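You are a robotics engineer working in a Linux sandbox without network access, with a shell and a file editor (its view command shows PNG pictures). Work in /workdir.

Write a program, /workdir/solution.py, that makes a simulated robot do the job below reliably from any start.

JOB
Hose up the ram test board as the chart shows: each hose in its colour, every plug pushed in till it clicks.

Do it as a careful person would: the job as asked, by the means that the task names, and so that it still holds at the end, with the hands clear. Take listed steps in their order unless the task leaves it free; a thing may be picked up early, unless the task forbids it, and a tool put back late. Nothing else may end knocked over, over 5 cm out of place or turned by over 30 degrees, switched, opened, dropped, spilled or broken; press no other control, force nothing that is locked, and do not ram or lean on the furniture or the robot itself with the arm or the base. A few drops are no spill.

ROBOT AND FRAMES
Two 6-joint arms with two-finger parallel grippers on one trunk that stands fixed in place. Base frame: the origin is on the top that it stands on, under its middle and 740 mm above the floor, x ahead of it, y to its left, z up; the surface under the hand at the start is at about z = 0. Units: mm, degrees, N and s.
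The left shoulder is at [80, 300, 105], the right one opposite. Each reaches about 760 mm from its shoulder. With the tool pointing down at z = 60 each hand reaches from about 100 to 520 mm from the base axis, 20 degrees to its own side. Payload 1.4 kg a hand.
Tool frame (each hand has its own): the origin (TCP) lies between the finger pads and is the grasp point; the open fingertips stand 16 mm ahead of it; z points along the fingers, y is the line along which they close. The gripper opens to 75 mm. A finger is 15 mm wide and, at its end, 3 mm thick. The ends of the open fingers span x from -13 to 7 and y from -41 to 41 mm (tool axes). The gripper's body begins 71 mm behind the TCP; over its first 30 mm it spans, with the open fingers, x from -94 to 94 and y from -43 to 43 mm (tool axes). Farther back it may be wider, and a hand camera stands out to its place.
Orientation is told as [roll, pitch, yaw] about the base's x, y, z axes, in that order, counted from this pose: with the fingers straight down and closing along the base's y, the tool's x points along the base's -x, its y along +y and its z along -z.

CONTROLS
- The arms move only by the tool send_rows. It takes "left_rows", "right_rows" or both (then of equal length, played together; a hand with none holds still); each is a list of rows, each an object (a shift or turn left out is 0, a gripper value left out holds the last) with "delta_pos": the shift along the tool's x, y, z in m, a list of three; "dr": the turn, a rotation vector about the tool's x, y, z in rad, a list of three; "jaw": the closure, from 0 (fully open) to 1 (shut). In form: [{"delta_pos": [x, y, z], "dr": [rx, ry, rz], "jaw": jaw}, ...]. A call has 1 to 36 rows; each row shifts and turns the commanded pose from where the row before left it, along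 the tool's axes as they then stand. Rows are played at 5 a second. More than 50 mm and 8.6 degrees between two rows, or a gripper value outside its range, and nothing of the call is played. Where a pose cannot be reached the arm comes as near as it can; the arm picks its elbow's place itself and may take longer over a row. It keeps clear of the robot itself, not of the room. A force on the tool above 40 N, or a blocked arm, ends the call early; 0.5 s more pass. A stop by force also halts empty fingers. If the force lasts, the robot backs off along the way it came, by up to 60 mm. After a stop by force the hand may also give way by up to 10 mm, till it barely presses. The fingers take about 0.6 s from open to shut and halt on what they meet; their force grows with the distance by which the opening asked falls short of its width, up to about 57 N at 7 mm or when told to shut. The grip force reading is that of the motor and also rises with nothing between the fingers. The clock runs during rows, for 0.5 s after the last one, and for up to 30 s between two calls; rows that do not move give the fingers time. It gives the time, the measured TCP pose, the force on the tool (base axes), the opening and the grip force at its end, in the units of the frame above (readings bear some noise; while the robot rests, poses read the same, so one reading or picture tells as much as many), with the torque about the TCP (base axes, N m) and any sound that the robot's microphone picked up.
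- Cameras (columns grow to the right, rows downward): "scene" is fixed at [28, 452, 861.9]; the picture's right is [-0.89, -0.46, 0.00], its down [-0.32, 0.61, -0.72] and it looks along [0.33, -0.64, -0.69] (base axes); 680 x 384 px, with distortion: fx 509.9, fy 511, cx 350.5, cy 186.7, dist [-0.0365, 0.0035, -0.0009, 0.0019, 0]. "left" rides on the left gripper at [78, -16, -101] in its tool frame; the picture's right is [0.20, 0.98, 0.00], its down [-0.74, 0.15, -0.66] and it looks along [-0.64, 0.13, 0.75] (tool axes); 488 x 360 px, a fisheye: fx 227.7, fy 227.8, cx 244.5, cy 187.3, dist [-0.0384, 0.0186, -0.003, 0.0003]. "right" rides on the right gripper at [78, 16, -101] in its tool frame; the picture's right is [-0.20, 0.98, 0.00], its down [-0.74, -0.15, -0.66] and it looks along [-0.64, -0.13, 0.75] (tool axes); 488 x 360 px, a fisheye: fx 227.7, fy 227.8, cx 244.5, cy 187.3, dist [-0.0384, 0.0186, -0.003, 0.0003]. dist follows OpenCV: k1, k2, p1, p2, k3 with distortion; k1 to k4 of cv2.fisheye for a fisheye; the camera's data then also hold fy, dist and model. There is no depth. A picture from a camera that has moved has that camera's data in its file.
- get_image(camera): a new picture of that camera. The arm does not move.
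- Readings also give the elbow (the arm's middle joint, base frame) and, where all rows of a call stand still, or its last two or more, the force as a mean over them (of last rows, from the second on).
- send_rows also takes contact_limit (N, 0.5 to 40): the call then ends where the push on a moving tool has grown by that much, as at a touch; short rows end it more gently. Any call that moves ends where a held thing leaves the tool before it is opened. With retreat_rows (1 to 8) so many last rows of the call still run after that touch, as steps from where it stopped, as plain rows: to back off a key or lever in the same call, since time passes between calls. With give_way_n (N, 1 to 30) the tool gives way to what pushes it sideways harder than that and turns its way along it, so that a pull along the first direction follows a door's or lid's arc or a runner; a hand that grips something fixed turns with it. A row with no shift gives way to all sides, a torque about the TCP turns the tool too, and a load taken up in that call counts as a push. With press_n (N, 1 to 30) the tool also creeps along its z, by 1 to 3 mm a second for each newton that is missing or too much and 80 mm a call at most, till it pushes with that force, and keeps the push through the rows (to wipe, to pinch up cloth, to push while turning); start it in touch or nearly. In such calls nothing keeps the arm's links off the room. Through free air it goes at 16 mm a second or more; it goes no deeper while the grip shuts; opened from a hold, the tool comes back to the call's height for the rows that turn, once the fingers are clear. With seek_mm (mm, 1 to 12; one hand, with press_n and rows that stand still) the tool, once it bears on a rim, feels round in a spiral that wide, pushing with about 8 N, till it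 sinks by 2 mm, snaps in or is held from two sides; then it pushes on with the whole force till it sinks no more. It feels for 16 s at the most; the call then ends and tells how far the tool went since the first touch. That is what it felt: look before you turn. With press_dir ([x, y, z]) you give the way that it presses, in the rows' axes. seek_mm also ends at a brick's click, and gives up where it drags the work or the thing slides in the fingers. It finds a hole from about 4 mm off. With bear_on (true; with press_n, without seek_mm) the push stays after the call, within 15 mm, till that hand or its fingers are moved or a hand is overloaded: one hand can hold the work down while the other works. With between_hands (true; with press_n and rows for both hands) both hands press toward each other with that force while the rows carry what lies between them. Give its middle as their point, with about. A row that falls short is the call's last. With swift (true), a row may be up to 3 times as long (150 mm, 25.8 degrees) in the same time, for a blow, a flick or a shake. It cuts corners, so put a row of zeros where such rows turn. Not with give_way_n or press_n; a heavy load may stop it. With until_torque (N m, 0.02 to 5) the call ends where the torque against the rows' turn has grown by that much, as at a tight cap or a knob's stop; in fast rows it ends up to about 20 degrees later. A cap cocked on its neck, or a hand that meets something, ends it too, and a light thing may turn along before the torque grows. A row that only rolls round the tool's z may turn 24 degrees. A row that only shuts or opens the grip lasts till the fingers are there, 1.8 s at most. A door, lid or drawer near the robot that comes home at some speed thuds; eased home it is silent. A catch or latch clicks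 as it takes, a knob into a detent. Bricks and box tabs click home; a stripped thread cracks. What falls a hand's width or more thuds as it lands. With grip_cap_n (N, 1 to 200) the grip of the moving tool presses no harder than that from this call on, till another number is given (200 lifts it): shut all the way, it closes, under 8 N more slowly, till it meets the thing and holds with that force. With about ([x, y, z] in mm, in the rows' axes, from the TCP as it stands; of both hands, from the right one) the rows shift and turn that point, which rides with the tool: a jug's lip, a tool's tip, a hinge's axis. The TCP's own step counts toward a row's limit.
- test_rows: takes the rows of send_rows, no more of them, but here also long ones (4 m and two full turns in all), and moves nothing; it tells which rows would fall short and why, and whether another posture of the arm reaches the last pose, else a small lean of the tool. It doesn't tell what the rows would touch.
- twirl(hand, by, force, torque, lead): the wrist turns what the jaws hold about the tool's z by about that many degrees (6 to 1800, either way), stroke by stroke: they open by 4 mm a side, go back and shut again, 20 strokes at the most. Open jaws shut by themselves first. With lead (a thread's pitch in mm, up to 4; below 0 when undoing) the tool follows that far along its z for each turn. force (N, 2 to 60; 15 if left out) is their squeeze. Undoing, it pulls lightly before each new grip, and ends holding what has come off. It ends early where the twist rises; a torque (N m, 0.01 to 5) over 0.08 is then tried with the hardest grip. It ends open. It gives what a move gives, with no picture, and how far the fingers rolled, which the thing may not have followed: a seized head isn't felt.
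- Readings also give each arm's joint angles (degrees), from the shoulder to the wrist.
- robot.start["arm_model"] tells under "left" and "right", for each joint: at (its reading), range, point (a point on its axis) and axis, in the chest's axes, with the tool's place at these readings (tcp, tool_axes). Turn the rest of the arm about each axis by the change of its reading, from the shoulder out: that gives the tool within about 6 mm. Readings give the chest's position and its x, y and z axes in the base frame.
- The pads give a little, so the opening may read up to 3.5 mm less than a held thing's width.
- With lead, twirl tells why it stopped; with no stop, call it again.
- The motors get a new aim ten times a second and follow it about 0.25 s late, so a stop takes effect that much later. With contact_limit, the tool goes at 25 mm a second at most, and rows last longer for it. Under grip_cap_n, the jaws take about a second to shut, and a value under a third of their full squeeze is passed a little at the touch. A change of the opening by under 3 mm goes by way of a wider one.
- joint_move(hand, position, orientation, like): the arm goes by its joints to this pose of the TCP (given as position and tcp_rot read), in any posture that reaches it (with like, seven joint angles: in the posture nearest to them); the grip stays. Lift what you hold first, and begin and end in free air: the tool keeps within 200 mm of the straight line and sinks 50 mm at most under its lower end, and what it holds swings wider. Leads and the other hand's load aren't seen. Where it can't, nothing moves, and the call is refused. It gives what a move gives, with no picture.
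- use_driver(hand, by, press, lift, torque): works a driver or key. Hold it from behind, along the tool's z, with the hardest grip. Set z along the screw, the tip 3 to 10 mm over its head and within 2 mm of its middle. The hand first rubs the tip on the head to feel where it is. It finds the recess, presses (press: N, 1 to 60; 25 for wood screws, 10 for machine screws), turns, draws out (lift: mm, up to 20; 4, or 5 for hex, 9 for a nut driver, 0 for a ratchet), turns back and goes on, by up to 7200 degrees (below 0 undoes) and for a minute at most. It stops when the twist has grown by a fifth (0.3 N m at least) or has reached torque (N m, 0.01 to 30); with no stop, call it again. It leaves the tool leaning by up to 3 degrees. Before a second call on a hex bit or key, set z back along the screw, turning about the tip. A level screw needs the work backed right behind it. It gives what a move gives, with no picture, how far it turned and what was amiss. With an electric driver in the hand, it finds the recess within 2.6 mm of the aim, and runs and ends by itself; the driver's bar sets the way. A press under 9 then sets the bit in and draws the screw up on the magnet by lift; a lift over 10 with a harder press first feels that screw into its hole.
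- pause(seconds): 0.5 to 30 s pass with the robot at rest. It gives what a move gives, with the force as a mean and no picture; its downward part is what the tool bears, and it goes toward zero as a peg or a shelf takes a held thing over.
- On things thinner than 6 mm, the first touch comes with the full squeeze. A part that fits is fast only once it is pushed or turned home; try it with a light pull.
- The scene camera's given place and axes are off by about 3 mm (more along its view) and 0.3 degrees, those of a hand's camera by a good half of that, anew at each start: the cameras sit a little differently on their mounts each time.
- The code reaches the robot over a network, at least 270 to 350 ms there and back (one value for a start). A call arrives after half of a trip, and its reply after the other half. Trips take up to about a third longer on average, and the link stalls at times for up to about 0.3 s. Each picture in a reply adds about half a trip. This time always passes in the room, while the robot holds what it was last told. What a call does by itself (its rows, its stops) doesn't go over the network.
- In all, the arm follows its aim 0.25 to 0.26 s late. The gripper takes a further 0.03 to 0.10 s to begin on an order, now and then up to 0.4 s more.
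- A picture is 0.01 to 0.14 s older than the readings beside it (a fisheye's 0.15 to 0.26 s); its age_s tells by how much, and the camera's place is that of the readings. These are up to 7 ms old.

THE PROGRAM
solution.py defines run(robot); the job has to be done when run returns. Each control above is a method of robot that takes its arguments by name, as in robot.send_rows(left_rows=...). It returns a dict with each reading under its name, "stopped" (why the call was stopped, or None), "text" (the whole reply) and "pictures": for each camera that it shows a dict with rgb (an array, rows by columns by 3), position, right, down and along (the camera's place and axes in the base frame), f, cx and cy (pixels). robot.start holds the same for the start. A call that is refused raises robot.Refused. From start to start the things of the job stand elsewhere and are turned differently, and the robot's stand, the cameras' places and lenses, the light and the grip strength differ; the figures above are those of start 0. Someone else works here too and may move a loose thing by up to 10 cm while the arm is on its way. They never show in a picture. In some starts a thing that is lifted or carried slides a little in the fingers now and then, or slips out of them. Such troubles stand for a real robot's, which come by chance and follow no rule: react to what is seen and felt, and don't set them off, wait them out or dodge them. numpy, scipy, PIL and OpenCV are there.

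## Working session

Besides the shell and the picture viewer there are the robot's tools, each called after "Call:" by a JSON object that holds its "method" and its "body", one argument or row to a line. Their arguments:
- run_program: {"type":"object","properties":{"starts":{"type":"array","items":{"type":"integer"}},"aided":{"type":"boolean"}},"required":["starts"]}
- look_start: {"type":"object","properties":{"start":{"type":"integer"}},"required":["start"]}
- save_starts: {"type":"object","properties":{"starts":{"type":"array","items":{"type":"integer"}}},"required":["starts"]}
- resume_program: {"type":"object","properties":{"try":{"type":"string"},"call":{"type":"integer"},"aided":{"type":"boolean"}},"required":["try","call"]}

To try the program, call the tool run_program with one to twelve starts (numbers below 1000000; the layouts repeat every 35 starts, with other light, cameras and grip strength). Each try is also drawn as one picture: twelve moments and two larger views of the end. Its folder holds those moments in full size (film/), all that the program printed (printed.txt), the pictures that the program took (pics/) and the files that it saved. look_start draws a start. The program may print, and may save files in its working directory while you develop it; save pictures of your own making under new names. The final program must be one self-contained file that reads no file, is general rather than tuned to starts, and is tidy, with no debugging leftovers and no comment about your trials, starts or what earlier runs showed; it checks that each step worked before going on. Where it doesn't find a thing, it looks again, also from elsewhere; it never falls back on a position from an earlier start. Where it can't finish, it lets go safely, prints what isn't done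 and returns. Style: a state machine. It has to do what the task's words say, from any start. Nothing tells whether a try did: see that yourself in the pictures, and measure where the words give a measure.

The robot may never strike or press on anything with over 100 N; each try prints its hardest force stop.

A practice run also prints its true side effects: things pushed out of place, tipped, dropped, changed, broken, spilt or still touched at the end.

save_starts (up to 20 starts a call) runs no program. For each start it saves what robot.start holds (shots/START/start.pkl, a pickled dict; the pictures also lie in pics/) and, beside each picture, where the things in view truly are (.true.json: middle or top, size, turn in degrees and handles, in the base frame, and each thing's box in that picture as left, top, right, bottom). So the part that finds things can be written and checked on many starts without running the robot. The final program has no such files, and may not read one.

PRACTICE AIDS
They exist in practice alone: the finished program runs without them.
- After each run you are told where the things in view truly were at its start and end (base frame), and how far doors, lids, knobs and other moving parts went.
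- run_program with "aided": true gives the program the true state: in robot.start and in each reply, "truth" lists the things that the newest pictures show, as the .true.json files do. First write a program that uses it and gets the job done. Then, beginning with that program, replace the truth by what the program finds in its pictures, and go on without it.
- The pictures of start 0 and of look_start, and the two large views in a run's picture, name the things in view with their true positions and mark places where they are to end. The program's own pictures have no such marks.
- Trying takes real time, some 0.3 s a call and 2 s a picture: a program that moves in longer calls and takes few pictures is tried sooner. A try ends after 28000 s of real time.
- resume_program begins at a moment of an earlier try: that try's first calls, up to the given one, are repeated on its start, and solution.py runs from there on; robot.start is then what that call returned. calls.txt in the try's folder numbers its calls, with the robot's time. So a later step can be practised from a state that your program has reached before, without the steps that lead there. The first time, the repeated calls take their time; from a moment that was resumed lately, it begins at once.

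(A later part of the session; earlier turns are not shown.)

```bash
cd /workdir && cat lib/70_job.py | head -280
```

```text
# ---------------------------------------------------------------- the job

# The chart: each hose's colour and the ports for the left and the right hand, in an order that keeps the hands' way free.
HOSES = [('black', 'OUT', 'P'), ('orange', 'B1', 'NOSE1'), ('blue', 'A1', 'TAIL1'), ('blue', 'A2', 'TAIL2'),
         ('orange', 'B2', 'NOSE2')]
USUAL_HEADING = {'left': -35.0, 'right': 65.0}
SEAT_HEADINGS = {'left': np.arange(-125.0, 21.0, 5.0), 'right': np.arange(15.0, 121.0, 5.0)}
HIGH_OVER_PORT = 95.0
# Tries at a port: the plug's pitch, how wide to feel round and for how many rows. Pushes: the force and the rocking.
TRIES = [(0, 9, 36), (0, 11, 72), (7, 13, 72), (-7, 13, 72), (0, 17, 72)]
PUSHES = [(14, 2.0), (18, 4.5)]
DIRECTIONS = sphere(300)
PATIENCE = 25


def sharpness(cameras, points):
    """For level things at these points, how many pixels of each camera go to a millimetre at the least."""
    d = cameras[..., None, :3, 3] - points
    return 228 * d[..., 2] / dot(d, d)


class Job:
    """A state machine: each state is a method that returns the next one, or raises a Setback."""

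    def __init__(self, robot):
        self.rig = Rig(robot)
        self.arms, self.survey, self.room = self.rig.arms, self.rig.survey, self.rig.room
        self.hoses, self.leads, self.setbacks = list(HOSES), [], 0
        self.cells = self.unseen = self.chosen = None
        self.uncalibrated, self.slant_costs = list(SIDE), None

    def run(self):
        state = self.decide
        while state:
            try:
                state = state()
            except (Setback, self.rig.robot.Refused) as trouble:
                print(f'{state.__name__}: {trouble}')
                self.setbacks += 1
                state = None if state == self.finish else self.decide if self.setbacks < PATIENCE else self.finish
        for colour, *ports in self.hoses:
            print(f'Not done: the {colour} hose from {ports[0]} to {ports[1]}')

    @property
    def colour(self):
        return self.hoses[0][0]

    def port_for(self, hand):
        """The port that this hand's plug is to go into."""
        ports = dict(zip(SIDE, self.hoses[0][1:]))
        return ports[OTHER[hand] if ports[hand] == self.rig.anchor else hand]

    def holders(self):
        return [hand for hand, arm in self.arms.items() if arm.grip is not None]

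    def decide(self):
        """Chooses the next state from where the two plugs of the hose in work are."""
        held, anchor = self.holders(), self.rig.anchor
        self.rig.dangling, self.rig.drift = held[0] if len(held) == 1 and not anchor else None, None
        if self.cells is None:
            return self.find_board
        if self.uncalibrated:
            return self.calibrate
        if not self.hoses:
            return self.finish
        if self.slant_costs is None:
            return self.plan
        if not held:
            return self.search
        if self.rig.dangling:
            return self.show
        if not all(map(self.holds_well, held)):
            return self.lay_down if anchor else self.let_go
        return self.plug_second if anchor else self.plug_first

    # ------------------------------------------------ getting to know the board and the arms

    def find_board(self):
        rig = self.rig
        for hand in SIDE:
            rig.rest(hand)
        for hand, y in (('left', -30), ('right', -200), ('left', -120), ('right', -60), ('right', -290), ('left', 90)):
            rig.rest(OTHER[hand])
            area = level_grid([340, y, PORT_HEIGHT], 120, 140, 20).reshape(-1, 3)
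            tools, cameras = rig.viewpoints(hand, [340, y, PORT_HEIGHT], 260, 400)
            cover = rig.shows(hand, cameras, area) * np.clip(5 * sharpness(cameras, area) - 1.4, 0, 1)
            if rig.view(hand, tools, -20 * cover.mean(1), reach=300).ports:
                self.room.board_found()
                x, y = self.survey.board()[:2, 3]
                self.cells = self.room.resting(level_grid([(x + 230) / 2, y, 0], (x + 370) / 2, 420, 28).reshape(-1, 3))
                self.unseen = self.likely()
                self.uncalibrated = [hand, OTHER[hand]]
                return self.decide
        raise Setback('the board is not in sight')

    def calibrate(self):
        """Looks at the ports from many postures, to learn where an arm truly is."""
        rig, hand, seen, counted = self.rig, self.uncalibrated[0], [], 0
        rig.rest(OTHER[hand])
        while counted < 8 and len(seen) < 14:
            ports = apply(self.survey.board(), PORT_POINTS)
            tools, cameras = rig.viewpoints(hand, ports, 170, 330)
            shown = (rig.shows(hand, cameras, ports) & (sharpness(cameras, ports) > 0.5)).sum(1)
            novelty = np.min([norm(inverse(hand, tools) - q) for q in seen] + [np.full(len(tools), 100)], 0)
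            picture = rig.view(hand, tools, -np.minimum(shown, 8) - novelty / 15, 60 if counted < 2 else 16, shake=0.7)
            seen.append(picture.q)
            counted += picture.ports > 0
            self.arms[hand].doubt = [25, 15, 8, 4, 0][min(counted, 4)]
        if counted < 4:
            raise Setback(f'the {hand} camera does not find the ports')
        self.uncalibrated.remove(hand)
        return self.decide

    def plan(self):
        """Works out for each hand how well each slant of grip would suit its next port."""
        self.slant_costs = {hand: np.array([self.best_seat(hand, grip_at(slant))[1] + abs(slant - 57) / 5 for slant in SLANTS])
                            for hand in SIDE}
        return self.decide

    def reaches(self, hand):
        return np.isfinite(self.slant_costs[hand]).any()

    def suiting(self, hand):
        """For each slant, by how much it is worse than the best."""
        return self.slant_costs[hand] - self.slant_costs[hand].min() if self.reaches(hand) else np.abs(SLANTS - 57) / 5

    def holds_well(self, hand):
        arm = self.arms[hand]
        if not self.reaches(hand):
            return not self.rig.anchor and arm.sure and 45 < slant_of(arm.grip) < 75
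        return arm.sure and 47 < slant_of(arm.grip) < 66 and self.best_seat(hand, arm.grip)[0] is not None

    # ------------------------------------------------ finding and picking up a plug

    def likely(self):
        """How likely a loose plug that can be taken is in each cell of the table."""
        x, y, _ = apply(inv(self.survey.board()), self.cells).T
        clear = reduce(np.minimum, [norm((self.cells - FOOT[hand])[:, :2]) - 70 for hand in SIDE],
                       self.room.to_chart(self.cells) - 20) > 0
        if self.rig.anchor:
            return 1.0 * clear * (norm(self.cells - self.survey.port(self.rig.anchor)) < 300)
        return clear * np.where(np.abs(y) > 150, 1, 0.25) * np.interp(self.cells[:, 0], [0, 100, 380, 600], [0.3, 1, 1, 0.3])

    def look_around(self):
        """Takes the picture that shows most of what is unseen, and notes the plugs in it."""
        rig, options = self.rig, []
        for hand in SIDE:
            tools, cameras = rig.viewpoints(hand, self.cells[self.unseen > 0.3 * self.unseen.max()], 220, 380)
            cover = rig.shows(hand, cameras, self.cells) & (sharpness(cameras, self.cells) > 0.52)
            cost = 4 * self.arms[hand].resting - cover @ self.unseen / 4
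            options.append((rig.choose({hand: tools}, cost, limit=0.5, extra=8.0)[1], hand, tools, cost))
        _, hand, tools, cost = min(options, key=lambda option: option[0])
        rig.rest(OTHER[hand])
        picture = rig.view(hand, tools, cost)
        seen = (sharpness(picture.T, self.cells) > 0.48) & ~hidden(picture, self.cells, self.room)
        self.unseen *= np.where(seen, 0.1, 0.93)
        self.note(picture)

    def note(self, picture):
        """Adds the plugs that a picture shows to the leads."""
        anchor, middle = self.rig.anchor, self.cells.mean(0)
        points = self.room.resting(level_grid(middle, *(self.cells.max(0) - middle)[:2] + 30, 2.5).reshape(-1, 3))
        points = points[sharpness(picture.T, points) > 0.35] + 20 * bool(anchor) * UP
        points = points[(self.room.to_chart(points) > 20) & (self.room.hard(points + 10 * UP) > 9)]
        axes = DIRECTIONS[(DIRECTIONS[:, 2] > 0) & (DIRECTIONS[:, 2] < 0.9)][::2] if anchor else toward(np.arange(0, 360, 15))
        on_table = self.room.hard(points * [1, 1, 0] + 17.5 * UP) > 12
        searches = [(colour, on_table, 0.55, 0) for colour in {hose[0] for hose in self.hoses[:1 if anchor else None]}]
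        if self.setbacks:  # the hose may have fallen on the board, many of whose parts look like a black plug
            searches.append((self.colour, ~on_table, 0.76 if self.colour == 'black' else 0.58, 3))
        for colour, area, least, cost in searches:
            for score, plug in find_plugs([picture], colour, points[area], axes, 6, level=not anchor):
                if score > least and not hidden(picture, along(plug, np.array([[10], [30], [55]])), self.room).any():
                    self.leads.append((colour, plug, cost + 12 * max(0.85 - score, 0) + 6 * clutter(picture, plug)))

    def forget(self, plug):
        self.leads = [lead for lead in self.leads if norm(along(lead[1], BITE) - along(plug, BITE)) > 18]

    def belongs(self, plug):
        """Whether a plug can be the free one of the hose in work."""
        if self.rig.dangling:
            return self.room.hard(along(plug, SLEEVE_MIDDLE)) > 12 and norm(plug[:3, 3] - self.held()[:3, 3]) > 60
        if not self.rig.anchor:
            return True
        way = self.survey.port(self.rig.anchor) + 80 * UP - along(plug, PLUG_LENGTH)
        return 40 < norm(way) < HOSE_LENGTH and dot(unit(way), plug[:3, 2]) > 0.35

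    def grasp(self, hand, plug):
        """The best approach to a lying or standing plug, and its cost."""
        others = np.r_[70:125:8, -120:-55:8]
        costs = np.r_[np.minimum(self.suiting(hand), 14), 12 + np.abs(np.abs(others) - 90) / 20]
        headings, slants, cost = (a.flatten() for a in np.broadcast_arrays(HEADINGS[:, None], np.r_[SLANTS, others], costs))
        steps = approaches(plug, headings, slants, *((9.5, 18.0) if plug[2, 2] < 0.35 else (7.0, 0.0)))
        cost += 8 * np.abs(steps[:, 2, 2, 1]) + 20 * np.maximum(steps[:, 2, 2, 2] + 0.3, 0)
        sunk = max((self.room.resting(along(plug, BITE)) - along(plug, BITE))[2], 0)
        raised = shifted(steps, np.outer([0, 0, 3], UP) + sunk * UP)
        best, cost = self.rig.choose({hand: raised}, cost, limit=0.8, opening=30.0, alone=True)
        return None if best is None else steps[best], cost

    def search(self):
        """Looks over the table till a plug of the wanted colour shows that a hand can take."""
        hands = [hand for hand in SIDE if self.reaches(hand) or not self.rig.anchor]
        options = [(cost + self.grasp(hand, plug)[1], hand, plug) for colour, plug, cost in self.leads
                   if colour == self.colour and self.belongs(plug) for hand in hands]
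        cost, *self.chosen = min(options, key=lambda option: option[0], default=[np.inf])
        left_to_see = self.unseen.sum() / self.likely().sum()
        if cost < np.interp(left_to_see, [0.1, 0.15, 0.6], [99, 9, 4.5]):
            return self.pick
        if left_to_see < 0.1:
            self.leads, self.unseen = [], self.likely()
            raise Setback(f'no {self.colour} plug is to be seen within reach')
        self.look_around()
        return self.search

    def inspect(self, hand, guess, radius):
        """The pose of a plug within that radius of the guess, from the first two views that agree on it, and those views."""
        rig, pictures, centre = self.rig, [], along(guess, SLEEVE_MIDDLE)
        shapes = {side: arm_balls(side, arm.goal(), arm.reading('opening')) for side, arm in self.arms.items()}
        balls = [np.concatenate([shapes[OTHER[hand]][i], shapes[hand][i][-2:]]) for i in (0, 1)]
        good, fair, weight = (0.7, 0.58, 12) if self.colour == 'black' else (0.6, 0.5, 5)
        steps = np.arange(-radius, radius + 1, 2.6 + radius / 100)
        points = centre + np.stack(np.meshgrid(steps, steps, steps[np.abs(steps) < 90]), -1).reshape(-1, 3)
        points = points[(points[:, 2] > 0) & (norm(points - centre) < radius)]
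        wanted = np.vstack([along(guess, np.array([[-15], [85]] * 5)), centre + 0.55 * radius * sphere(14)])
        found = []
        for _ in range(4):
            tools, cameras = rig.viewpoints(hand, centre, 160, 185 + 0.6 * radius, 8000)
            eyes = cameras[:, :3, 3]
            d = unit(eyes - centre)
            backdrop = centre - d * (centre[2] / np.maximum(d[:, 2:], 0.2))
            cost = 12 * np.maximum(np.abs(d @ guess[:3, 2]) - 0.5, 0) + 12 * np.maximum(0.45 - d[:, 2], 0)
            cost += weight * np.clip(1 - self.room.leeway(backdrop, eyes, balls) / (10 + 0.5 * radius), 0, 1)
            cost += 8 * (self.room.leeway(centre + 0 * eyes, eyes, balls, 12) < 1)
            cost += 1.2 * (~rig.shows(hand, cameras, wanted)).sum(1)
            cost += sum(25 * np.maximum(d @ unit(p.T[:3, 3] - centre) - 0.72, 0) for p in pictures) / max(len(pictures), 1)
            picture = rig.view(hand, tools, cost, shake=0.7)
            for pair in ([p, picture] for p in pictures if unit(p.T[:3, 3] - centre) @ unit(picture.T[:3, 3] - centre) < 0.94):
                found += [(score - norm(along(plug, SLEEVE_MIDDLE) - centre) / radius / 5, score, plug, pair) for score, plug
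                          in find_plugs(pair, self.colour, points, DIRECTIONS[DIRECTIONS @ guess[:3, 2] > 0.65], 3)
                          if score > fair and self.belongs(plug)]
            pictures.append(picture)
            _, score, *best = max(found, key=lambda item: item[0], default=(0, 0))
            if score > good:
                break
        if not found:
            raise Setback(f'the {self.colour} plug is not where it was expected')
        return best

    def take(self, hand, plug, pictures, steps, opening):
        """Goes over a plug, makes sure that it is still there, and shuts the fingers on it."""
        rig, arm = self.rig, self.arms[hand]
        rig.travel({hand: inverse(hand, steps[0])}, shake=0.7, opening=45.0)
        near, sleeve = rig.look(hand), along(plug, SLEEVE_MIDDLE)
        exact = refine([*pictures, near, near], self.colour, plug)
        if abs(exact[2, 2]) < 0.2 and abs((self.room.resting(sleeve) - sleeve)[2]) < 7:
            flat = plug_pose(self.room.resting(along(exact, SLEEVE_MIDDLE)), unit(exact[:3, 2] * [1, 1, 0]))
            exact = refine([near], self.colour, flat, level=True)
        if score_of([near], self.colour, exact) < 0.5:
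            raise Setback(f'the {self.colour} plug has moved')
        R = turn(np.degrees(np.cross(plug[:3, 2], exact[:3, 2])))
        hover, close, there = pose(R, along(exact, BITE) - R @ along(plug, BITE)) @ steps
        bias = arm.settle(close, opening=opening)
        arm.move(shifted(there, bias), pace=0.15, shake=0.3)
        grip = squeezed(inv(arm.tool()) @ exact)
        if not PLUG_GRIP < arm.jaws(0) < MORE_THAN_PLUG:
            arm.jaws(opening)
            arm.move(close, hover, pace=0.5)
            raise Setback('the fingers did not shut on the plug alone')
        arm.grip, arm.sure = grip, True

    def pick(self):
        rig, (hand, guess) = self.rig, self.chosen
        arm = self.arms[hand]
        rig.rest(OTHER[hand])
        self.forget(guess)
        near = norm(self.cells - guess[:3, 3]) < (150 if rig.anchor else 100)
        self.unseen = np.maximum(self.unseen, near * self.likely())
        plug, pictures = self.inspect(hand, guess, 45)
        steps, _ = self.grasp(hand, plug)
```

```bash
cd /workdir && cat lib/70_job.py | tail -n +281; cat lib/90_main.py
```

```text
        if steps is None:
            raise Setback('the plug cannot be reached')
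        self.take(hand, plug, pictures, steps, 27.0)
        self.unseen = np.maximum(self.unseen, self.likely() * (norm(self.cells - along(plug, 150)) < 260))
        arm.move(*steps[1::-1], pace=0.4)
        if not rig.anchor:
            self.hoist(hand, plug)
        return self.decide

    def high_poses(self, hand, count):
        """Random tool poses in which a hose would hang free from this hand, with the poses of its plug.

        Once it is known how the hose hangs, they keep the hand's tilt, and some are its present pose."""
        now = forward(hand, self.arms[hand].goal())
        tools = pose(facing(spread(-150, 150, count), spread(-20, 85, count), spread(-100, 100, count)),
                     spread([50, -560, 200], [480, 420, 400], count))
        if self.rig.drift is not None:
            tools[:, :3, :3] = about(2, spread(-120, 120, count)) @ now[:3, :3]
            tools[:count // 500] = now
        tools = tools[slack(inverse(hand, tools)) > 7]
        plugs = tools @ self.arms[hand].grip
        return tools[plugs[:, 2, 0] < 0.05], plugs[plugs[:, 2, 0] < 0.05]

    def hoist(self, hand, plug):
        """Lifts a hose over where it lies, so that its far end is dragged along its own line."""
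        rig = self.rig
        tools, plugs = self.high_poses(hand, 60000)
        tips = hanging(plugs)[0]
        cost = norm(tips - along(plug, 130) - 30 * UP) / 30 + 2 * rig.detour(hand, tools)
        rig.dangling = hand
        best, _ = rig.choose({hand: tools}, cost)
        rig.dangling = None
        if best is not None:
            rig.travel({hand: inverse(hand, tools[best])})

    # ------------------------------------------------ getting both plugs into the hands

    def twist_cost(self, holder, plugs, headings):
        near, far = (self.survey.port(self.port_for(hand)) for hand in (holder, OTHER[holder]))
        finals = USUAL_HEADING[holder], USUAL_HEADING[OTHER[holder]]
        return self.holds_well(holder) * (twist(plugs, headings, finals, heading(far - near)) / 110) ** 2

    def meeting(self, holder, grip, tilt):
        """Joint angles for the holder and for the other hand, which is at the hanging plug with this grip."""
        rig, other = self.rig, OTHER[holder]
        tools, plugs = self.high_poses(holder, 80000)
        tips = hanging(plugs, rig.drift)[0]
        high = np.flatnonzero((tips[:, 2] > 40) & (tips[:, 2] < 170))
        if not len(high):
            raise Setback('the hose does not hang as it should')
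        some = RANDOM.choice(high, 40000)
        tools, plugs, tips, headings = tools[some], plugs[some], tips[some], spread(-180, 180, len(some))
        tilts = spread([-tilt, -tilt, 0], [tilt, tilt, 0], len(some))
        others = holding(pose(Rot.from_rotvec(tilts, degrees=True).as_matrix(), tips), headings, grip)
        detour = rig.detour(holder, tools)
        cost = (self.twist_cost(holder, plugs, headings) + detour + 2 * (detour > 0.01) + norm(tilts) / 15
                + 3 * (self.room.hard(tips * [1, 1, 0] + 60 * UP) < 55) + self.setbacks * spread(0, 0.3, len(some))
                + np.maximum(22 - slack(inverse(other, others)), 0) / 4 + ((norm(tips - FOOT[other]) - 300) / 120) ** 2
                + np.maximum(15 - slack(inverse(holder, tools)), 0) / 4 + np.maximum(140 - tools[:, 0, 3], 0) / 30)
        best, _ = rig.choose({holder: np.stack([tools, tools], 1), other: np.stack([backed(others, HOVER), others], 1)},
                             cost, extra=12.0, opening=45.0, reaching=True)
        if best is None:
            raise Setback('there is no place where the hands can meet')
        return {holder: inverse(holder, tools[best]), other: inverse(other, others[best])}

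    def present(self):
        """Brings the hanging plug to where the free hand can take it; returns that hand and the slant for it."""
        rig, holder = self.rig, self.rig.dangling
        taker = OTHER[holder]
        slant = SLANTS[self.suiting(taker).argmin()]
        goal = self.meeting(holder, grip_at(slant), 0)[holder]
        if np.abs(goal - self.arms[holder].goal()).max() > 0.1:
            rig.rest(taker)
            rig.travel({holder: goal})
            rig.pause(4 if rig.drift is None else 8)
        return taker, slant

    def held(self):
        """The pose of the plug that the hose hangs from."""
        arm = self.arms[self.rig.dangling]
        return arm.tool() @ arm.grip

    def show(self):
        """One hand lets the hose hang, and the other one looks from afar how it hangs."""
        taker, _ = self.present()
        usual = hanging(self.held())[0]
        plug, _ = self.inspect(taker, pose(np.eye(3), usual), 150)
        self.rig.drift = (plug[:3, 3] - usual) @ about(2, heading(leaning(self.held())))
        return self.hand_over

    def hand_over(self):
        """The free hand takes the hanging plug."""
        rig = self.rig
        taker, slant = self.present()
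        plug, pictures = self.inspect(taker, pose(np.eye(3), hanging(self.held(), rig.drift)[0]), 50)
        steps = approaches(plug, HEADINGS, slant, 7.0)
        cost = self.twist_cost(rig.dangling, self.held(), heading(steps[:, 2, :3, 2]))
        best, _ = rig.choose({taker: steps}, cost, limit=0.85, opening=45.0, reaching=True)
        if best is None:
            raise Setback('the hanging plug cannot be reached')
        self.take(taker, plug, pictures, steps[best], 40.0)
        return self.decide

    def let_go(self):
        """A hand whose grip does not suit the ports lets its plug hang from the other hand."""
        hand = min(SIDE, key=self.holds_well)
        arm = self.arms[hand]
        self.rig.travel(self.meeting(OTHER[hand], arm.grip, 45))
        arm.jaws(45)
        arm.move(backed(arm.tool(), HOVER), pace=0.5)
        return self.decide

    # ------------------------------------------------ plugging in

    def seats(self, hand, grip):
        """For each heading the tool's poses high over its port, half way down, with the plug home, and drawn back."""
        tip = self.survey.port(self.port_for(hand)) - PIN_LENGTH * UP
        home = pose(about(2, SEAT_HEADINGS[hand]), tip) @ inv(grip)
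        return np.stack([shifted(home, HIGH_OVER_PORT * UP), shifted(home, 45 * UP), home, backed(home, HOVER)], 1)

    def best_seat(self, hand, grip):
        seats = self.seats(hand, grip)
        cost = np.abs(SEAT_HEADINGS[hand] - USUAL_HEADING[hand]) / 120
        best, cost = self.rig.choose({hand: seats}, cost, opening=20.0, alone=True)
        return None if best is None else seats[best], cost

    def clicks(self, arm, plug, radius, rows):
        """One try at the port under the tip of this plug's pose; tells whether the plug clicked home."""
        arm.sync()
        aim = shifted(plug, arm.settle(shifted(plug, 7 * UP) @ inv(arm.grip)))
        before = len(self.rig.sounds)
        try:
            arm.feel(aim, radius, rows)
            aim = shifted(aim, (arm.tool() @ arm.grip - plug)[:3, 3] * [1, 1, 0])
            for force, tilt in PUSHES:
                if 'snap' not in self.rig.sounds[before:]:
                    arm.push(aim, force, tilt)
        except Setback:
            if 'snap' not in self.rig.sounds[before:] and (arm.grip is None or not arm.sure):
                raise
        return 'snap' in self.rig.sounds[before:]

    def push_in(self, hand, home):
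        """Brings the plug down into its port till it clicks, lets go and draws the hand back."""
        arm, port = self.arms[hand], self.port_for(hand)
        arm.move(shifted(home, 30 * UP), pace=0.6, shake=0.5)
        self.rig.look(hand)
        plug = pose(about(2, heading(home[:3, 2])), self.survey.port(port))
        for pitch, radius, rows in TRIES:
            if self.clicks(arm, plug @ pose(about(1, pitch), BITE * (UP - about(1, pitch) @ UP)), radius, rows):
                break
            arm.move(shifted(arm.tool(), (PIN_LENGTH + 10) * UP), pace=0.3)
        else:
            arm.move(shifted(home, HIGH_OVER_PORT * UP), pace=0.6)
            arm.sure = False
            raise Setback(f'the plug does not go into {port}')
        if self.rig.anchor:
            self.room.links.append(self.hoses.pop(0)[1:])
            self.setbacks = 0
        self.rig.anchor, self.slant_costs = None if self.rig.anchor else port, None
        self.room.occupy(port)
        arm.jaws(26)
        arm.move(backed(arm.tool(), HOVER), pace=0.5)

    def plug_first(self):
        """Both hands carry the hose over the board, and the right one plugs in."""
        rig, left, count = self.rig, self.arms['left'], 3000
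        seats = self.seats('right', self.arms['right'].grip)
        tight = rig.crowding({'right': inverse('right', seats)}, alone=True).max(1)
        port = self.survey.port(self.port_for('left'))
        places = port + (HIGH_OVER_PORT - PIN_LENGTH) * UP + spread([-90, -40, -20], [30, 90, 60], count) * spread(0, 1, count)[:, None]
        headings, rights = spread(-130, 40, count), RANDOM.choice(np.flatnonzero(tight < tight.min() + 0.25), count)
        waits = holding(pose(np.eye(3), places), headings, left.grip)
        cost = (np.abs(SEAT_HEADINGS['right'][rights] - USUAL_HEADING['right']) + np.abs(headings - USUAL_HEADING['left'])) / 90
        best, _ = rig.choose({'left': np.stack([waits] * 4, 1), 'right': seats[rights]},
                             cost + norm(places - port) / 60, limit=0.85)
        if best is None:
            raise Setback('the port cannot be reached')
        rig.travel({'left': inverse('left', waits[best]), 'right': inverse('right', seats[rights[best], 0])})
        self.push_in('right', seats[rights[best], 2])
        return self.decide

    def plug_second(self):
        rig, (hand,) = self.rig, self.holders()
        rig.rest(OTHER[hand])
        seat, _ = self.best_seat(hand, self.arms[hand].grip)
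        rig.travel({hand: inverse(hand, seat[0])})
        self.push_in(hand, seat[2])
        return self.decide

    def lay_down(self):
        """Stands the free plug on the table, where a hand that reaches its port can take it anew."""
        rig, (hand,), count = self.rig, self.holders(), 3000
        arm, anchor = self.arms[hand], self.survey.port(rig.anchor)
        rig.rest(OTHER[hand])
        takers = [taker for taker in SIDE if self.reaches(taker)] or [hand]
        spots = []
        for bearing in np.arange(0, 360, 12):
            tip = anchor * [1, 1, 0] - 215 * toward(bearing) + 3 * UP
            plug = pose(about(2, bearing) @ about(1, 35), tip)
            if self.room.hard(tip + 40 * UP) > 35 and self.room.soft(arch(anchor, tip)[:15] * [1, 1, 0.8]).min() > 10:
                tilts = Rot.from_rotvec(spread([-25, -30, 0], [25, 30, 0], count), degrees=True)
                tools = holding(plug @ pose(tilts.as_matrix(), np.zeros(3)), spread(-180, 180, count), arm.grip)
                best, cost = rig.choose({hand: np.stack([shifted(tools, 70 * UP), shifted(tools, 4 * UP)], 1)},
                                        np.degrees(tilts.magnitude()) / 12)
                if best is not None:
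                    spots.append((cost + min(self.grasp(taker, plug)[1] for taker in takers), tools[best], plug))
        if not spots:
            raise Setback('there is no place to put the plug down')
        _, tool, plug = min(spots, key=lambda spot: spot[0])
        rig.travel({hand: inverse(hand, shifted(tool, 70 * UP))})
        arm.move(tool, pace=0.4)
        arm.jaws(40)
        self.leads.append((self.colour, plug, 0.0))
        self.unseen = np.maximum(self.unseen, self.likely())
        arm.move(backed(tool, HOVER), pace=0.4)
        return self.decide

    def finish(self):
        """Lowers and lets go of whatever is still held, and takes both hands away from the work."""
        for hand in self.holders():
            arm = self.arms[hand]
            lower = shifted(arm.tool(), -np.outer(np.arange(0, 300, 10), UP))
            clear = self.rig.crowding({hand: inverse(hand, lower)}, reaching=True) < 0.8
            arm.move(lower[max(np.argmin(np.r_[clear, False]) - 1, 0)], pace=0.5)
            arm.jaws(45)
        for hand in SIDE:
            self.rig.rest(hand)


def run(robot):
    Job(robot).run()
```

```bash
cd /workdir && cat lib/20_survey.py lib/35_plugs.py
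```

```text
# ---------------------------------------------------------------- the board, and the arms' true poses

PORTS = {'NOSE1': (55, 107, 41), 'TAIL1': (55, 27, 41), 'TAIL2': (55, -27, 41), 'NOSE2': (55, -107, 41), 'OUT': (-55, 145, 43),
         'P': (-55, 55, 43), 'A1': (-55, 13, 43), 'B1': (-55, -29, 43), 'A2': (-55, -71, 43), 'B2': (-55, -113, 43)}
PORT_POINTS = np.array(list(PORTS.values()), float)
PORT_HEIGHT = PORT_POINTS[:, 2].mean()


def ring_kernel(inner, outer, step):
    n = int(14 / step)
    r = np.hypot(*np.mgrid[-n:n + 1, -n:n + 1]) * step
    k = np.clip((r - inner) / step + 0.5, 0, 1) * np.clip((outer - r) / step + 0.5, 0, 1)
    return (k / k.sum()).astype(np.float32)


def find_rings(picture, T, grid):
    """Centres of the brass rings of free ports on a level grid, as seen from the camera pose T."""
    step = norm(grid[0, 1] - grid[0, 0])
    im = picture.sample(grid, T=T)
    yellow = ((im[..., 0] + im[..., 1]) / 2 - im[..., 2]) / (cv2.blur(im.mean(2), (int(25 / step),) * 2) + 25)

    def mean(image, inner, outer):
        return cv2.filter2D(image, -1, ring_kernel(inner, outer, step))

    ring, hole = mean(yellow, 4.2, 7.8), mean(yellow, -1, 3)
    score = ring - 0.25 * hole - 0.75 * mean(yellow, 10, 13)
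    clutter = np.sqrt(np.maximum(mean(yellow ** 2, 10.5, 13) - mean(yellow, 10.5, 13) ** 2, 0))
    peaks = (score == cv2.dilate(score, np.ones((11, 11)))) & (score - clutter > 0.04) & (ring - hole > 0.01)
    i, j = np.array(np.nonzero(peaks[1:-1, 1:-1])) + 1
    centres = grid[i, j]
    for before, after, axis in ((score[i - 1, j], score[i + 1, j], grid[1, 0] - grid[0, 0]),
                                (score[i, j - 1], score[i, j + 1], grid[0, 1] - grid[0, 0])):
        centres = centres + np.outer((before - after) / np.minimum(before - 2 * score[i, j] + after, -1e-9) / 2, axis)
    return centres


def match_rings(rings, ports, reach):
    """For each port the ring that it is in the best near-rigid fit (or -1), and the fit's score."""
    seen, model = rings[:, 0] + 1j * rings[:, 1], ports[:, 0] + 1j * ports[:, 1]
    pairs = np.argwhere(np.abs(seen[:, None] - model) < reach)
    best, match = 0.0, np.full(len(ports), -1)
    for n, (i, j) in enumerate(pairs):
        for k, l in pairs[:n]:
            scale = (seen[i] - seen[k]) / (model[j] - model[l]) if j != l else 0
            if abs(scale - 1) < 0.2:
                d = np.abs(((model - model[j]) * scale + seen[i])[:, None] - seen)
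                score = np.exp(-(d.min(1) / 7) ** 2).sum() - 0.3 * abs(seen[i] - model[j]) / reach
                if score > best:
                    best, match = score, np.where(d.min(1) < 9, d.argmin(1), -1)
    return match, best


class Survey:
    """Kalman estimate of the board's place, the joints' sag, and each arm's joint offsets, camera mount and foot."""

    BOARD, SAG = slice(0, 3), slice(3, 7)
    JOINTS = {'left': slice(7, 13), 'right': slice(22, 28)}
    MOUNT = {'left': slice(13, 19), 'right': slice(28, 34)}
    SHIFT = {'left': slice(19, 22), 'right': slice(34, 37)}
    WOBBLE = np.array([0.14] * 3 + [0.5] * 3)
    HOME = np.array([0.0, 25.0, 76.0, 80.0, 90.0, 0.0])

    def __init__(self, mounts):
        self.mounts = mounts
        arm = np.r_[0, 0.2, -0.7, np.zeros(9), 3, 0, 2.7]
        doubt = np.r_[0.5, 0.4, 0.5, 3.0, 2.0, 3.0, [0.15] * 3, [1.3] * 3, [1.5] * 3]
        self.x = np.r_[300, -120, 0, 0.06, 0.13, 0.2, 0.9, arm, arm]
        self.P = np.diag(np.r_[200, 200, 2, 0.02, 0.04, 0.1, 0.25, doubt, doubt] ** 2)

    def board(self, x=None):
        bx, by, yaw = (self.x if x is None else x)[self.BOARD]
        return pose(about(2, yaw), [bx, by, 0])

    def port(self, name):
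        return apply(self.board(), PORTS[name])

    def error(self, hand, q, x=None):
        """By how much the true joint angles exceed their readings q."""
        x = self.x if x is None else x
        return x[self.JOINTS[hand]] + (x[self.SAG] * gravity_torques(hand, q)) @ np.eye(6)[1:5]

    def mount(self, hand, x=None):
        return nudged(self.mounts[hand], (self.x if x is None else x)[self.MOUNT[hand]])

    def foot(self, hand, x):
        """An arm is mounted so that its joints' offsets turn the tool at its home pose, but hardly shift it."""
        read, true = forward(hand, self.HOME + np.outer([0, 1], x[self.JOINTS[hand]]))[:, :3, 3]
        return DRAWN_FOOT[hand] + read - true + x[self.SHIFT[hand]]

    def camera(self, hand, q, x):
        return shifted(forward(hand, q + self.error(hand, q, x)), self.foot(hand, x) - FOOT[hand]) @ self.mount(hand, x)

    def learn(self, hand, q, picture, free, reach):
        """Finds the free ports in a hand's picture, learns from them and sets the picture's true pose."""
        picture.T = self.camera(hand, q, self.x)
        ports = apply(self.board(), PORT_POINTS[free])
        grid = apply(self.board(), level_grid(UP * PORT_HEIGHT, 70 + reach, 160 + reach, 1.0))
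        rings = find_rings(picture, picture.T, grid)
        match, score = match_rings(rings, ports, reach)
        if score < (5.2 if reach > 100 else 3.5 if reach > 20 else 1.5):
            return 0
        x = np.r_[self.x, np.zeros(6)]
        P = np.diag(np.r_[np.zeros(len(self.x)), self.WOBBLE ** 2])
        P[:-6, :-6] = self.P
        prior, T = x.copy(), picture.T
        if reach > 100:
            x[:2] += (rings[match] - ports)[match >= 0, :2].mean(0)
        for final in (False, False, True):
            points, pixels = PORT_POINTS[free][match >= 0], picture.project(rings[match[match >= 0]], T).ravel()

            def predict(v):
                return picture.project(apply(self.board(v), points), nudged(self.camera(hand, q, v), v[-6:])).ravel()

            y, H = jacobian(predict, x, 0.01)
            noise = np.eye(len(y)) * (0.3 if final else 0.8) ** 2
            gain = P @ H.T @ np.linalg.inv(H @ P @ H.T + noise)
            x = prior + gain @ (pixels - y - H @ (prior - x))
            T = nudged(self.camera(hand, q, x), x[-6:])
            if not final:
                grid = apply(self.board(x), level_grid(UP * PORT_HEIGHT, 75, 165, 1.0))
                rings = find_rings(picture, T, grid)
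                if len(rings) < 2:
                    return 0
                d = norm((apply(self.board(x), PORT_POINTS[free])[:, None] - rings)[..., :2])
                match = np.where(d.min(1) < 3, d.argmin(1), -1)
                if (match >= 0).sum() < 2:
                    return 0
        if np.sqrt(np.mean((predict(x) - pixels) ** 2)) > 1.0 or np.abs(x[-6:] / self.WOBBLE).max() > 4:
            return 0
        self.x, self.P, picture.T = x[:-6], (P - gain @ H @ P)[:-6, :-6], T
        FOOT.update({side: self.foot(side, self.x) for side in SIDE})
        self.wobble = x[-6:]
        return len(points)



# ---------------------------------------------------------------- seeing plugs

WOOD = np.array([165.0, 130.0, 90.0])
SLEEVE_MIDDLE = 31.0


def wood_colour(rgb):
    """The middle colour of the bench top in a picture, if it shows enough of it."""
    pixels = rgb[::3, ::3].reshape(-1, 3).astype(float)
    r, g, b = pixels.T
    wood = pixels[(g > 60) & (r > 1.03 * g) & (r < 1.55 * g) & (b < 0.85 * g) & (b > 0.45 * g)]
    return np.median(wood, 0) if len(wood) > 0.08 * len(pixels) else None


def shares(rgb):
    """For each hose colour, and for bare metal, how much each pixel of a balanced picture belongs to it."""
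    def behind(image):
        return cv2.morphologyEx(cv2.blur(image, (3, 3)), cv2.MORPH_CLOSE, cv2.getStructuringElement(cv2.MORPH_ELLIPSE, (35, 35)))

    r, g, b = rgb.astype(np.float32).transpose(2, 0, 1)
    top, warmth = np.maximum(np.maximum(r, g), b) + 1, (r - b) / (r + b + 20)
    ground = np.clip(behind(warmth), -0.2, 0.27)
    orange = np.clip(((r - g) / (r + g + 20) - 0.15) / 0.14, 0, 1)
    blue = np.clip(((ground - warmth) / (ground + 0.5) - 0.31) / 0.31, 0, 1)
    dark = np.clip((np.log(np.minimum(behind(top), 170) / top) - 0.2) / 0.4, 0, 1)
    black = dark * np.clip((0.245 - warmth) / 0.09, 0, 1) * (1 - cv2.dilate(np.maximum(blue, orange), np.ones((3, 3))))
    metal = np.clip((0.26 - np.abs(warmth)) / 0.13, 0, 1) * np.clip((top - 65) / 35, 0, 1)
    return {'orange': orange, 'blue': blue, 'black': black, 'metal': metal, 'shade': -np.log(np.minimum(top, 190) + 10)}


def patch(lengths, widths, radius=0.0):
    """Points on a plug: behind its tip, to its side, and toward the eye, as far as they lie on a round of that radius."""
    return np.array([[s, u, np.sqrt(max(radius ** 2 - u ** 2, 0))] for s in lengths for u in widths])


# Pairs of patches, in the hose's colour and beside it: both sides of the sleeve, both of the hose, and the sleeve's end.
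PATCHES = [patch(lengths, side * np.array(widths))
           for lengths, pair in (((26, 29, 32, 35), ((2.5, 4.2, 5.5), (7.5, 9.0))), ((45, 50, 55, 60, 65), ((0.5, 2.0), (4.0, 5.6))))
           for side in (1, -1) for widths in pair]
PATCHES += [patch((23.1, 24.8), (-4, -1.3, 1.3, 4), 6.5), patch((20.9, 19.2), (-4, -1.3, 1.3, 4), 7.0)]
PATCH_POINTS = np.concatenate(PATCHES) - [SLEEVE_MIDDLE, 0, 0]
PATCH_MEANS = np.repeat(np.diag([1 / len(p) for p in PATCHES]), [len(p) for p in PATCHES], 0)
METAL_POINTS = np.concatenate([patch((3, 7), (0,), 2.2), patch((13, 16, 19), (-2.5, 2.5), 7.0)]) - [SLEEVE_MIDDLE, 0, 0]


def features(picture, colour, centres, axes):
    """For plugs with their sleeves at these centres: the contrast of each pair of patches, and the metal's showing."""
    side = unit(np.cross(axes, picture.T[:3, 3] - centres))
    frames = np.stack([axes, side, np.cross(side, axes)], 1)
    points = centres[:, None] + PATCH_POINTS @ frames
    own = picture.sample(points, picture.shares[colour]) @ PATCH_MEANS
    contrast = own[:, ::2] - own[:, 1::2]
    if colour == 'black':  # it may stand before dark things, so any step in shade counts
        shade = picture.sample(points, picture.shares['shade']) @ PATCH_MEANS
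        step = shade[:, ::2] - shade[:, 1::2]
        contrast = 1.45 * step / (np.abs(step) + [0.45, 0.45, 0.25, 0.25, 0.45]) * own[:, [0, 2, 8]].mean(1, keepdims=True)
    metal = picture.sample(centres[:, None] + METAL_POINTS @ frames, picture.shares['metal']).mean(1)
    return np.column_stack([contrast, np.clip(metal / 0.5, 0.35 * np.clip(2 * axes[:, 2] - 0.4, 0, 1), 1)])


def likeness(pictures, colour, centres, axes):
    """Near 1 for a plug that shows well in all the pictures, and about a half or less where there is none."""
    parts = np.concatenate([[features(p, colour, centres[i:i + 4000], axes[i:i + 4000]) for p in pictures]
                            for i in range(0, len(centres), 4000)], 1)
    parts = (parts + np.sqrt(parts * parts + 0.04)) / 2
    return np.exp((np.log(parts) @ [0.2, 0.2, 0.11, 0.11, 0.2, 0.18]).mean(0))


def plug_pose(centre, axis):
    side = unit(np.cross(UP + [1e-6, 0, 0], axis))
    return pose(np.column_stack([np.cross(side, axis), side, axis]), centre - SLEEVE_MIDDLE * axis)


def score_of(pictures, colour, plug):
    return likeness(pictures, colour, along(plug, SLEEVE_MIDDLE)[None], plug[None, :3, 2])[0]


def refine(pictures, colour, plug, level=False):
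    """The best pose near this one, by a shrinking random search; a level plug keeps its height."""
    freedom = np.array([1, 1, 0 if level else 1])
    mean, root = np.r_[along(plug, SLEEVE_MIDDLE), plug[:3, 2]], np.diag(np.r_[3.0 * freedom, 0.15 * freedom])
    for _ in range(10):
        tries = mean + RANDOM.normal(size=(300, 6)) @ root.T
        tries[:, 3:] = unit(tries[:, 3:])
        best = tries[np.argsort(-likeness(pictures, colour, tries[:, :3], tries[:, 3:]))[:40]]
        mean = best.mean(0)
        root = np.linalg.cholesky(np.cov(best.T) + 0.15 * root @ root.T + 1e-9 * np.eye(6))
    return plug_pose(mean[:3], unit(mean[3:]))


def find_plugs(pictures, colour, points, axes, count, level=False):
    """Scores and poses of plugs with their sleeve near one of the points and their hose along one of the axes."""
    def filled(offsets):
        return np.min([np.concatenate([p.sample(part[:, None] + offsets @ p.T[:3, :3].T, p.shares[colour]).mean(1)
                                       for part in np.array_split(points, len(points) // 30000 + 1)])
                       for p in pictures], 0) if len(points) else np.zeros(0)

    points = points[filled(np.zeros((1, 3))) > 0.4]
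    ring = toward(np.arange(0, 360, 45))
    blob = filled(4 * ring) - 0.6 * filled(14 * ring)
    points = points[np.argsort(-blob)[:min(600, (blob > 0.25).sum())]]
    if not len(points):
        return []
    scores = likeness(pictures, colour, np.repeat(points, len(axes), 0), np.tile(axes, (len(points), 1)))
    scores, found = scores.reshape(len(points), -1), []
    while len(found) < count and scores.max() > 0.25:
        i, j = np.unravel_index(scores.argmax(), scores.shape)
        plug = refine(pictures, colour, plug_pose(points[i], axes[j]), level)
        found.append((score_of(pictures, colour, plug), plug))
        scores[(norm(points - points[i]) < 8) | (norm(points - along(plug, SLEEVE_MIDDLE)) < 14)] = 0
    return sorted(found, key=lambda item: -item[0])


def clutter(picture, plug):
    """How much of the places for the fingers, on both sides of a lying plug, is taken by hoses."""
    places = apply(plug, [[4, side * y, s] for side in (1, -1) for y in (11, 14, 17) for s in (16, 21, 26, 31)])
    return sum(picture.sample(places[None], picture.shares[colour]).mean() for colour in ('orange', 'blue', 'black'))


def hidden(picture, points, room):
    """Whether each point lies outside the picture, or behind something."""
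    eye, off = picture.T[:3, 3], picture.project(points) - picture.centre
    outside = (norm(off) > 0.485 * picture.rgb.shape[1]) | (off[..., 1] < 3 - picture.centre[1])
    centres, radii = (np.concatenate(parts) for parts in zip(*picture.arms))
    far = norm(centres - eye) > radii + 25
    return outside | (room.leeway(points, eye + 0 * points, (centres[far], radii[far]), 12) < 1)


# ---------------------------------------------------------------- holding plugs

BITE, HOVER = 26.0, 55.0
SLANTS = np.arange(52.0, 64.1, 2.0)  # at others, the hand's body meets the hose or its camera the table
HEADINGS = np.arange(-180.0, 180.0, 5.0)


def grip_at(slant, depth=7.0):
    """A plug's pose in the tool's frame. When the plug stands upright, the fingers lean by slant from straight down."""
    R = np.swapaxes(facing(0, slant), -1, -2)
    return pose(R, np.array([-5, 0, depth]) - BITE * R[..., 2])


def squeezed(grip):
    """The pose that a plug between the open fingers takes when they shut, with its x pointing away from the hand."""
    R = facing(0, slant_of(grip)).T @ about(2, 180 * (slant_of(grip) < 0))
    return pose(R, along(grip, BITE) * [1, 0, 1] - BITE * R[:, 2])


def slant_of(grip):
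    return np.degrees(np.arctan2(-grip[..., 0, 2], -grip[..., 2, 2]))


def holding(plugs, headings, grip):
    """Tool poses that hold plugs with this grip, turned about the plugs' axes."""
    return plugs @ pose(about(2, headings), np.zeros(3)) @ inv(grip)


def approaches(plug, headings, slants, depth, upright=0.0):
    """Tool poses on the way to a plug: hovering, close to it, and round it. Upright eases the slant farther off."""
    ease = np.clip(90 * np.sign(slants) - slants, -upright, upright)
    return np.stack([backed(holding(plug, headings, grip_at(slants + ease, depth)), HOVER),
                     holding(plug, headings, grip_at(slants + ease / 4, depth) @ pose(np.eye(3), np.multiply.outer(
                         np.sign(slants), [20, 0, 0]))),
                     holding(plug, headings, grip_at(slants, depth))], -3)


def twist(plugs, far_headings, finals, span):
    """By how much a hose ends up twisted that hangs from these plugs and is taken by its far plug at these headings.

    Finals are the headings that the near and the far plug end with, and span that of the way between their ports."""
    start = heading(leaning(plugs))
    across = (toward(start + 90)[..., None, :] @ plugs[..., :3, :3])[..., 0, :]
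    return wrap(finals[0] + heading(across) - start - 90) + wrap(finals[1] - far_headings) - 2 * wrap(span - start)
```

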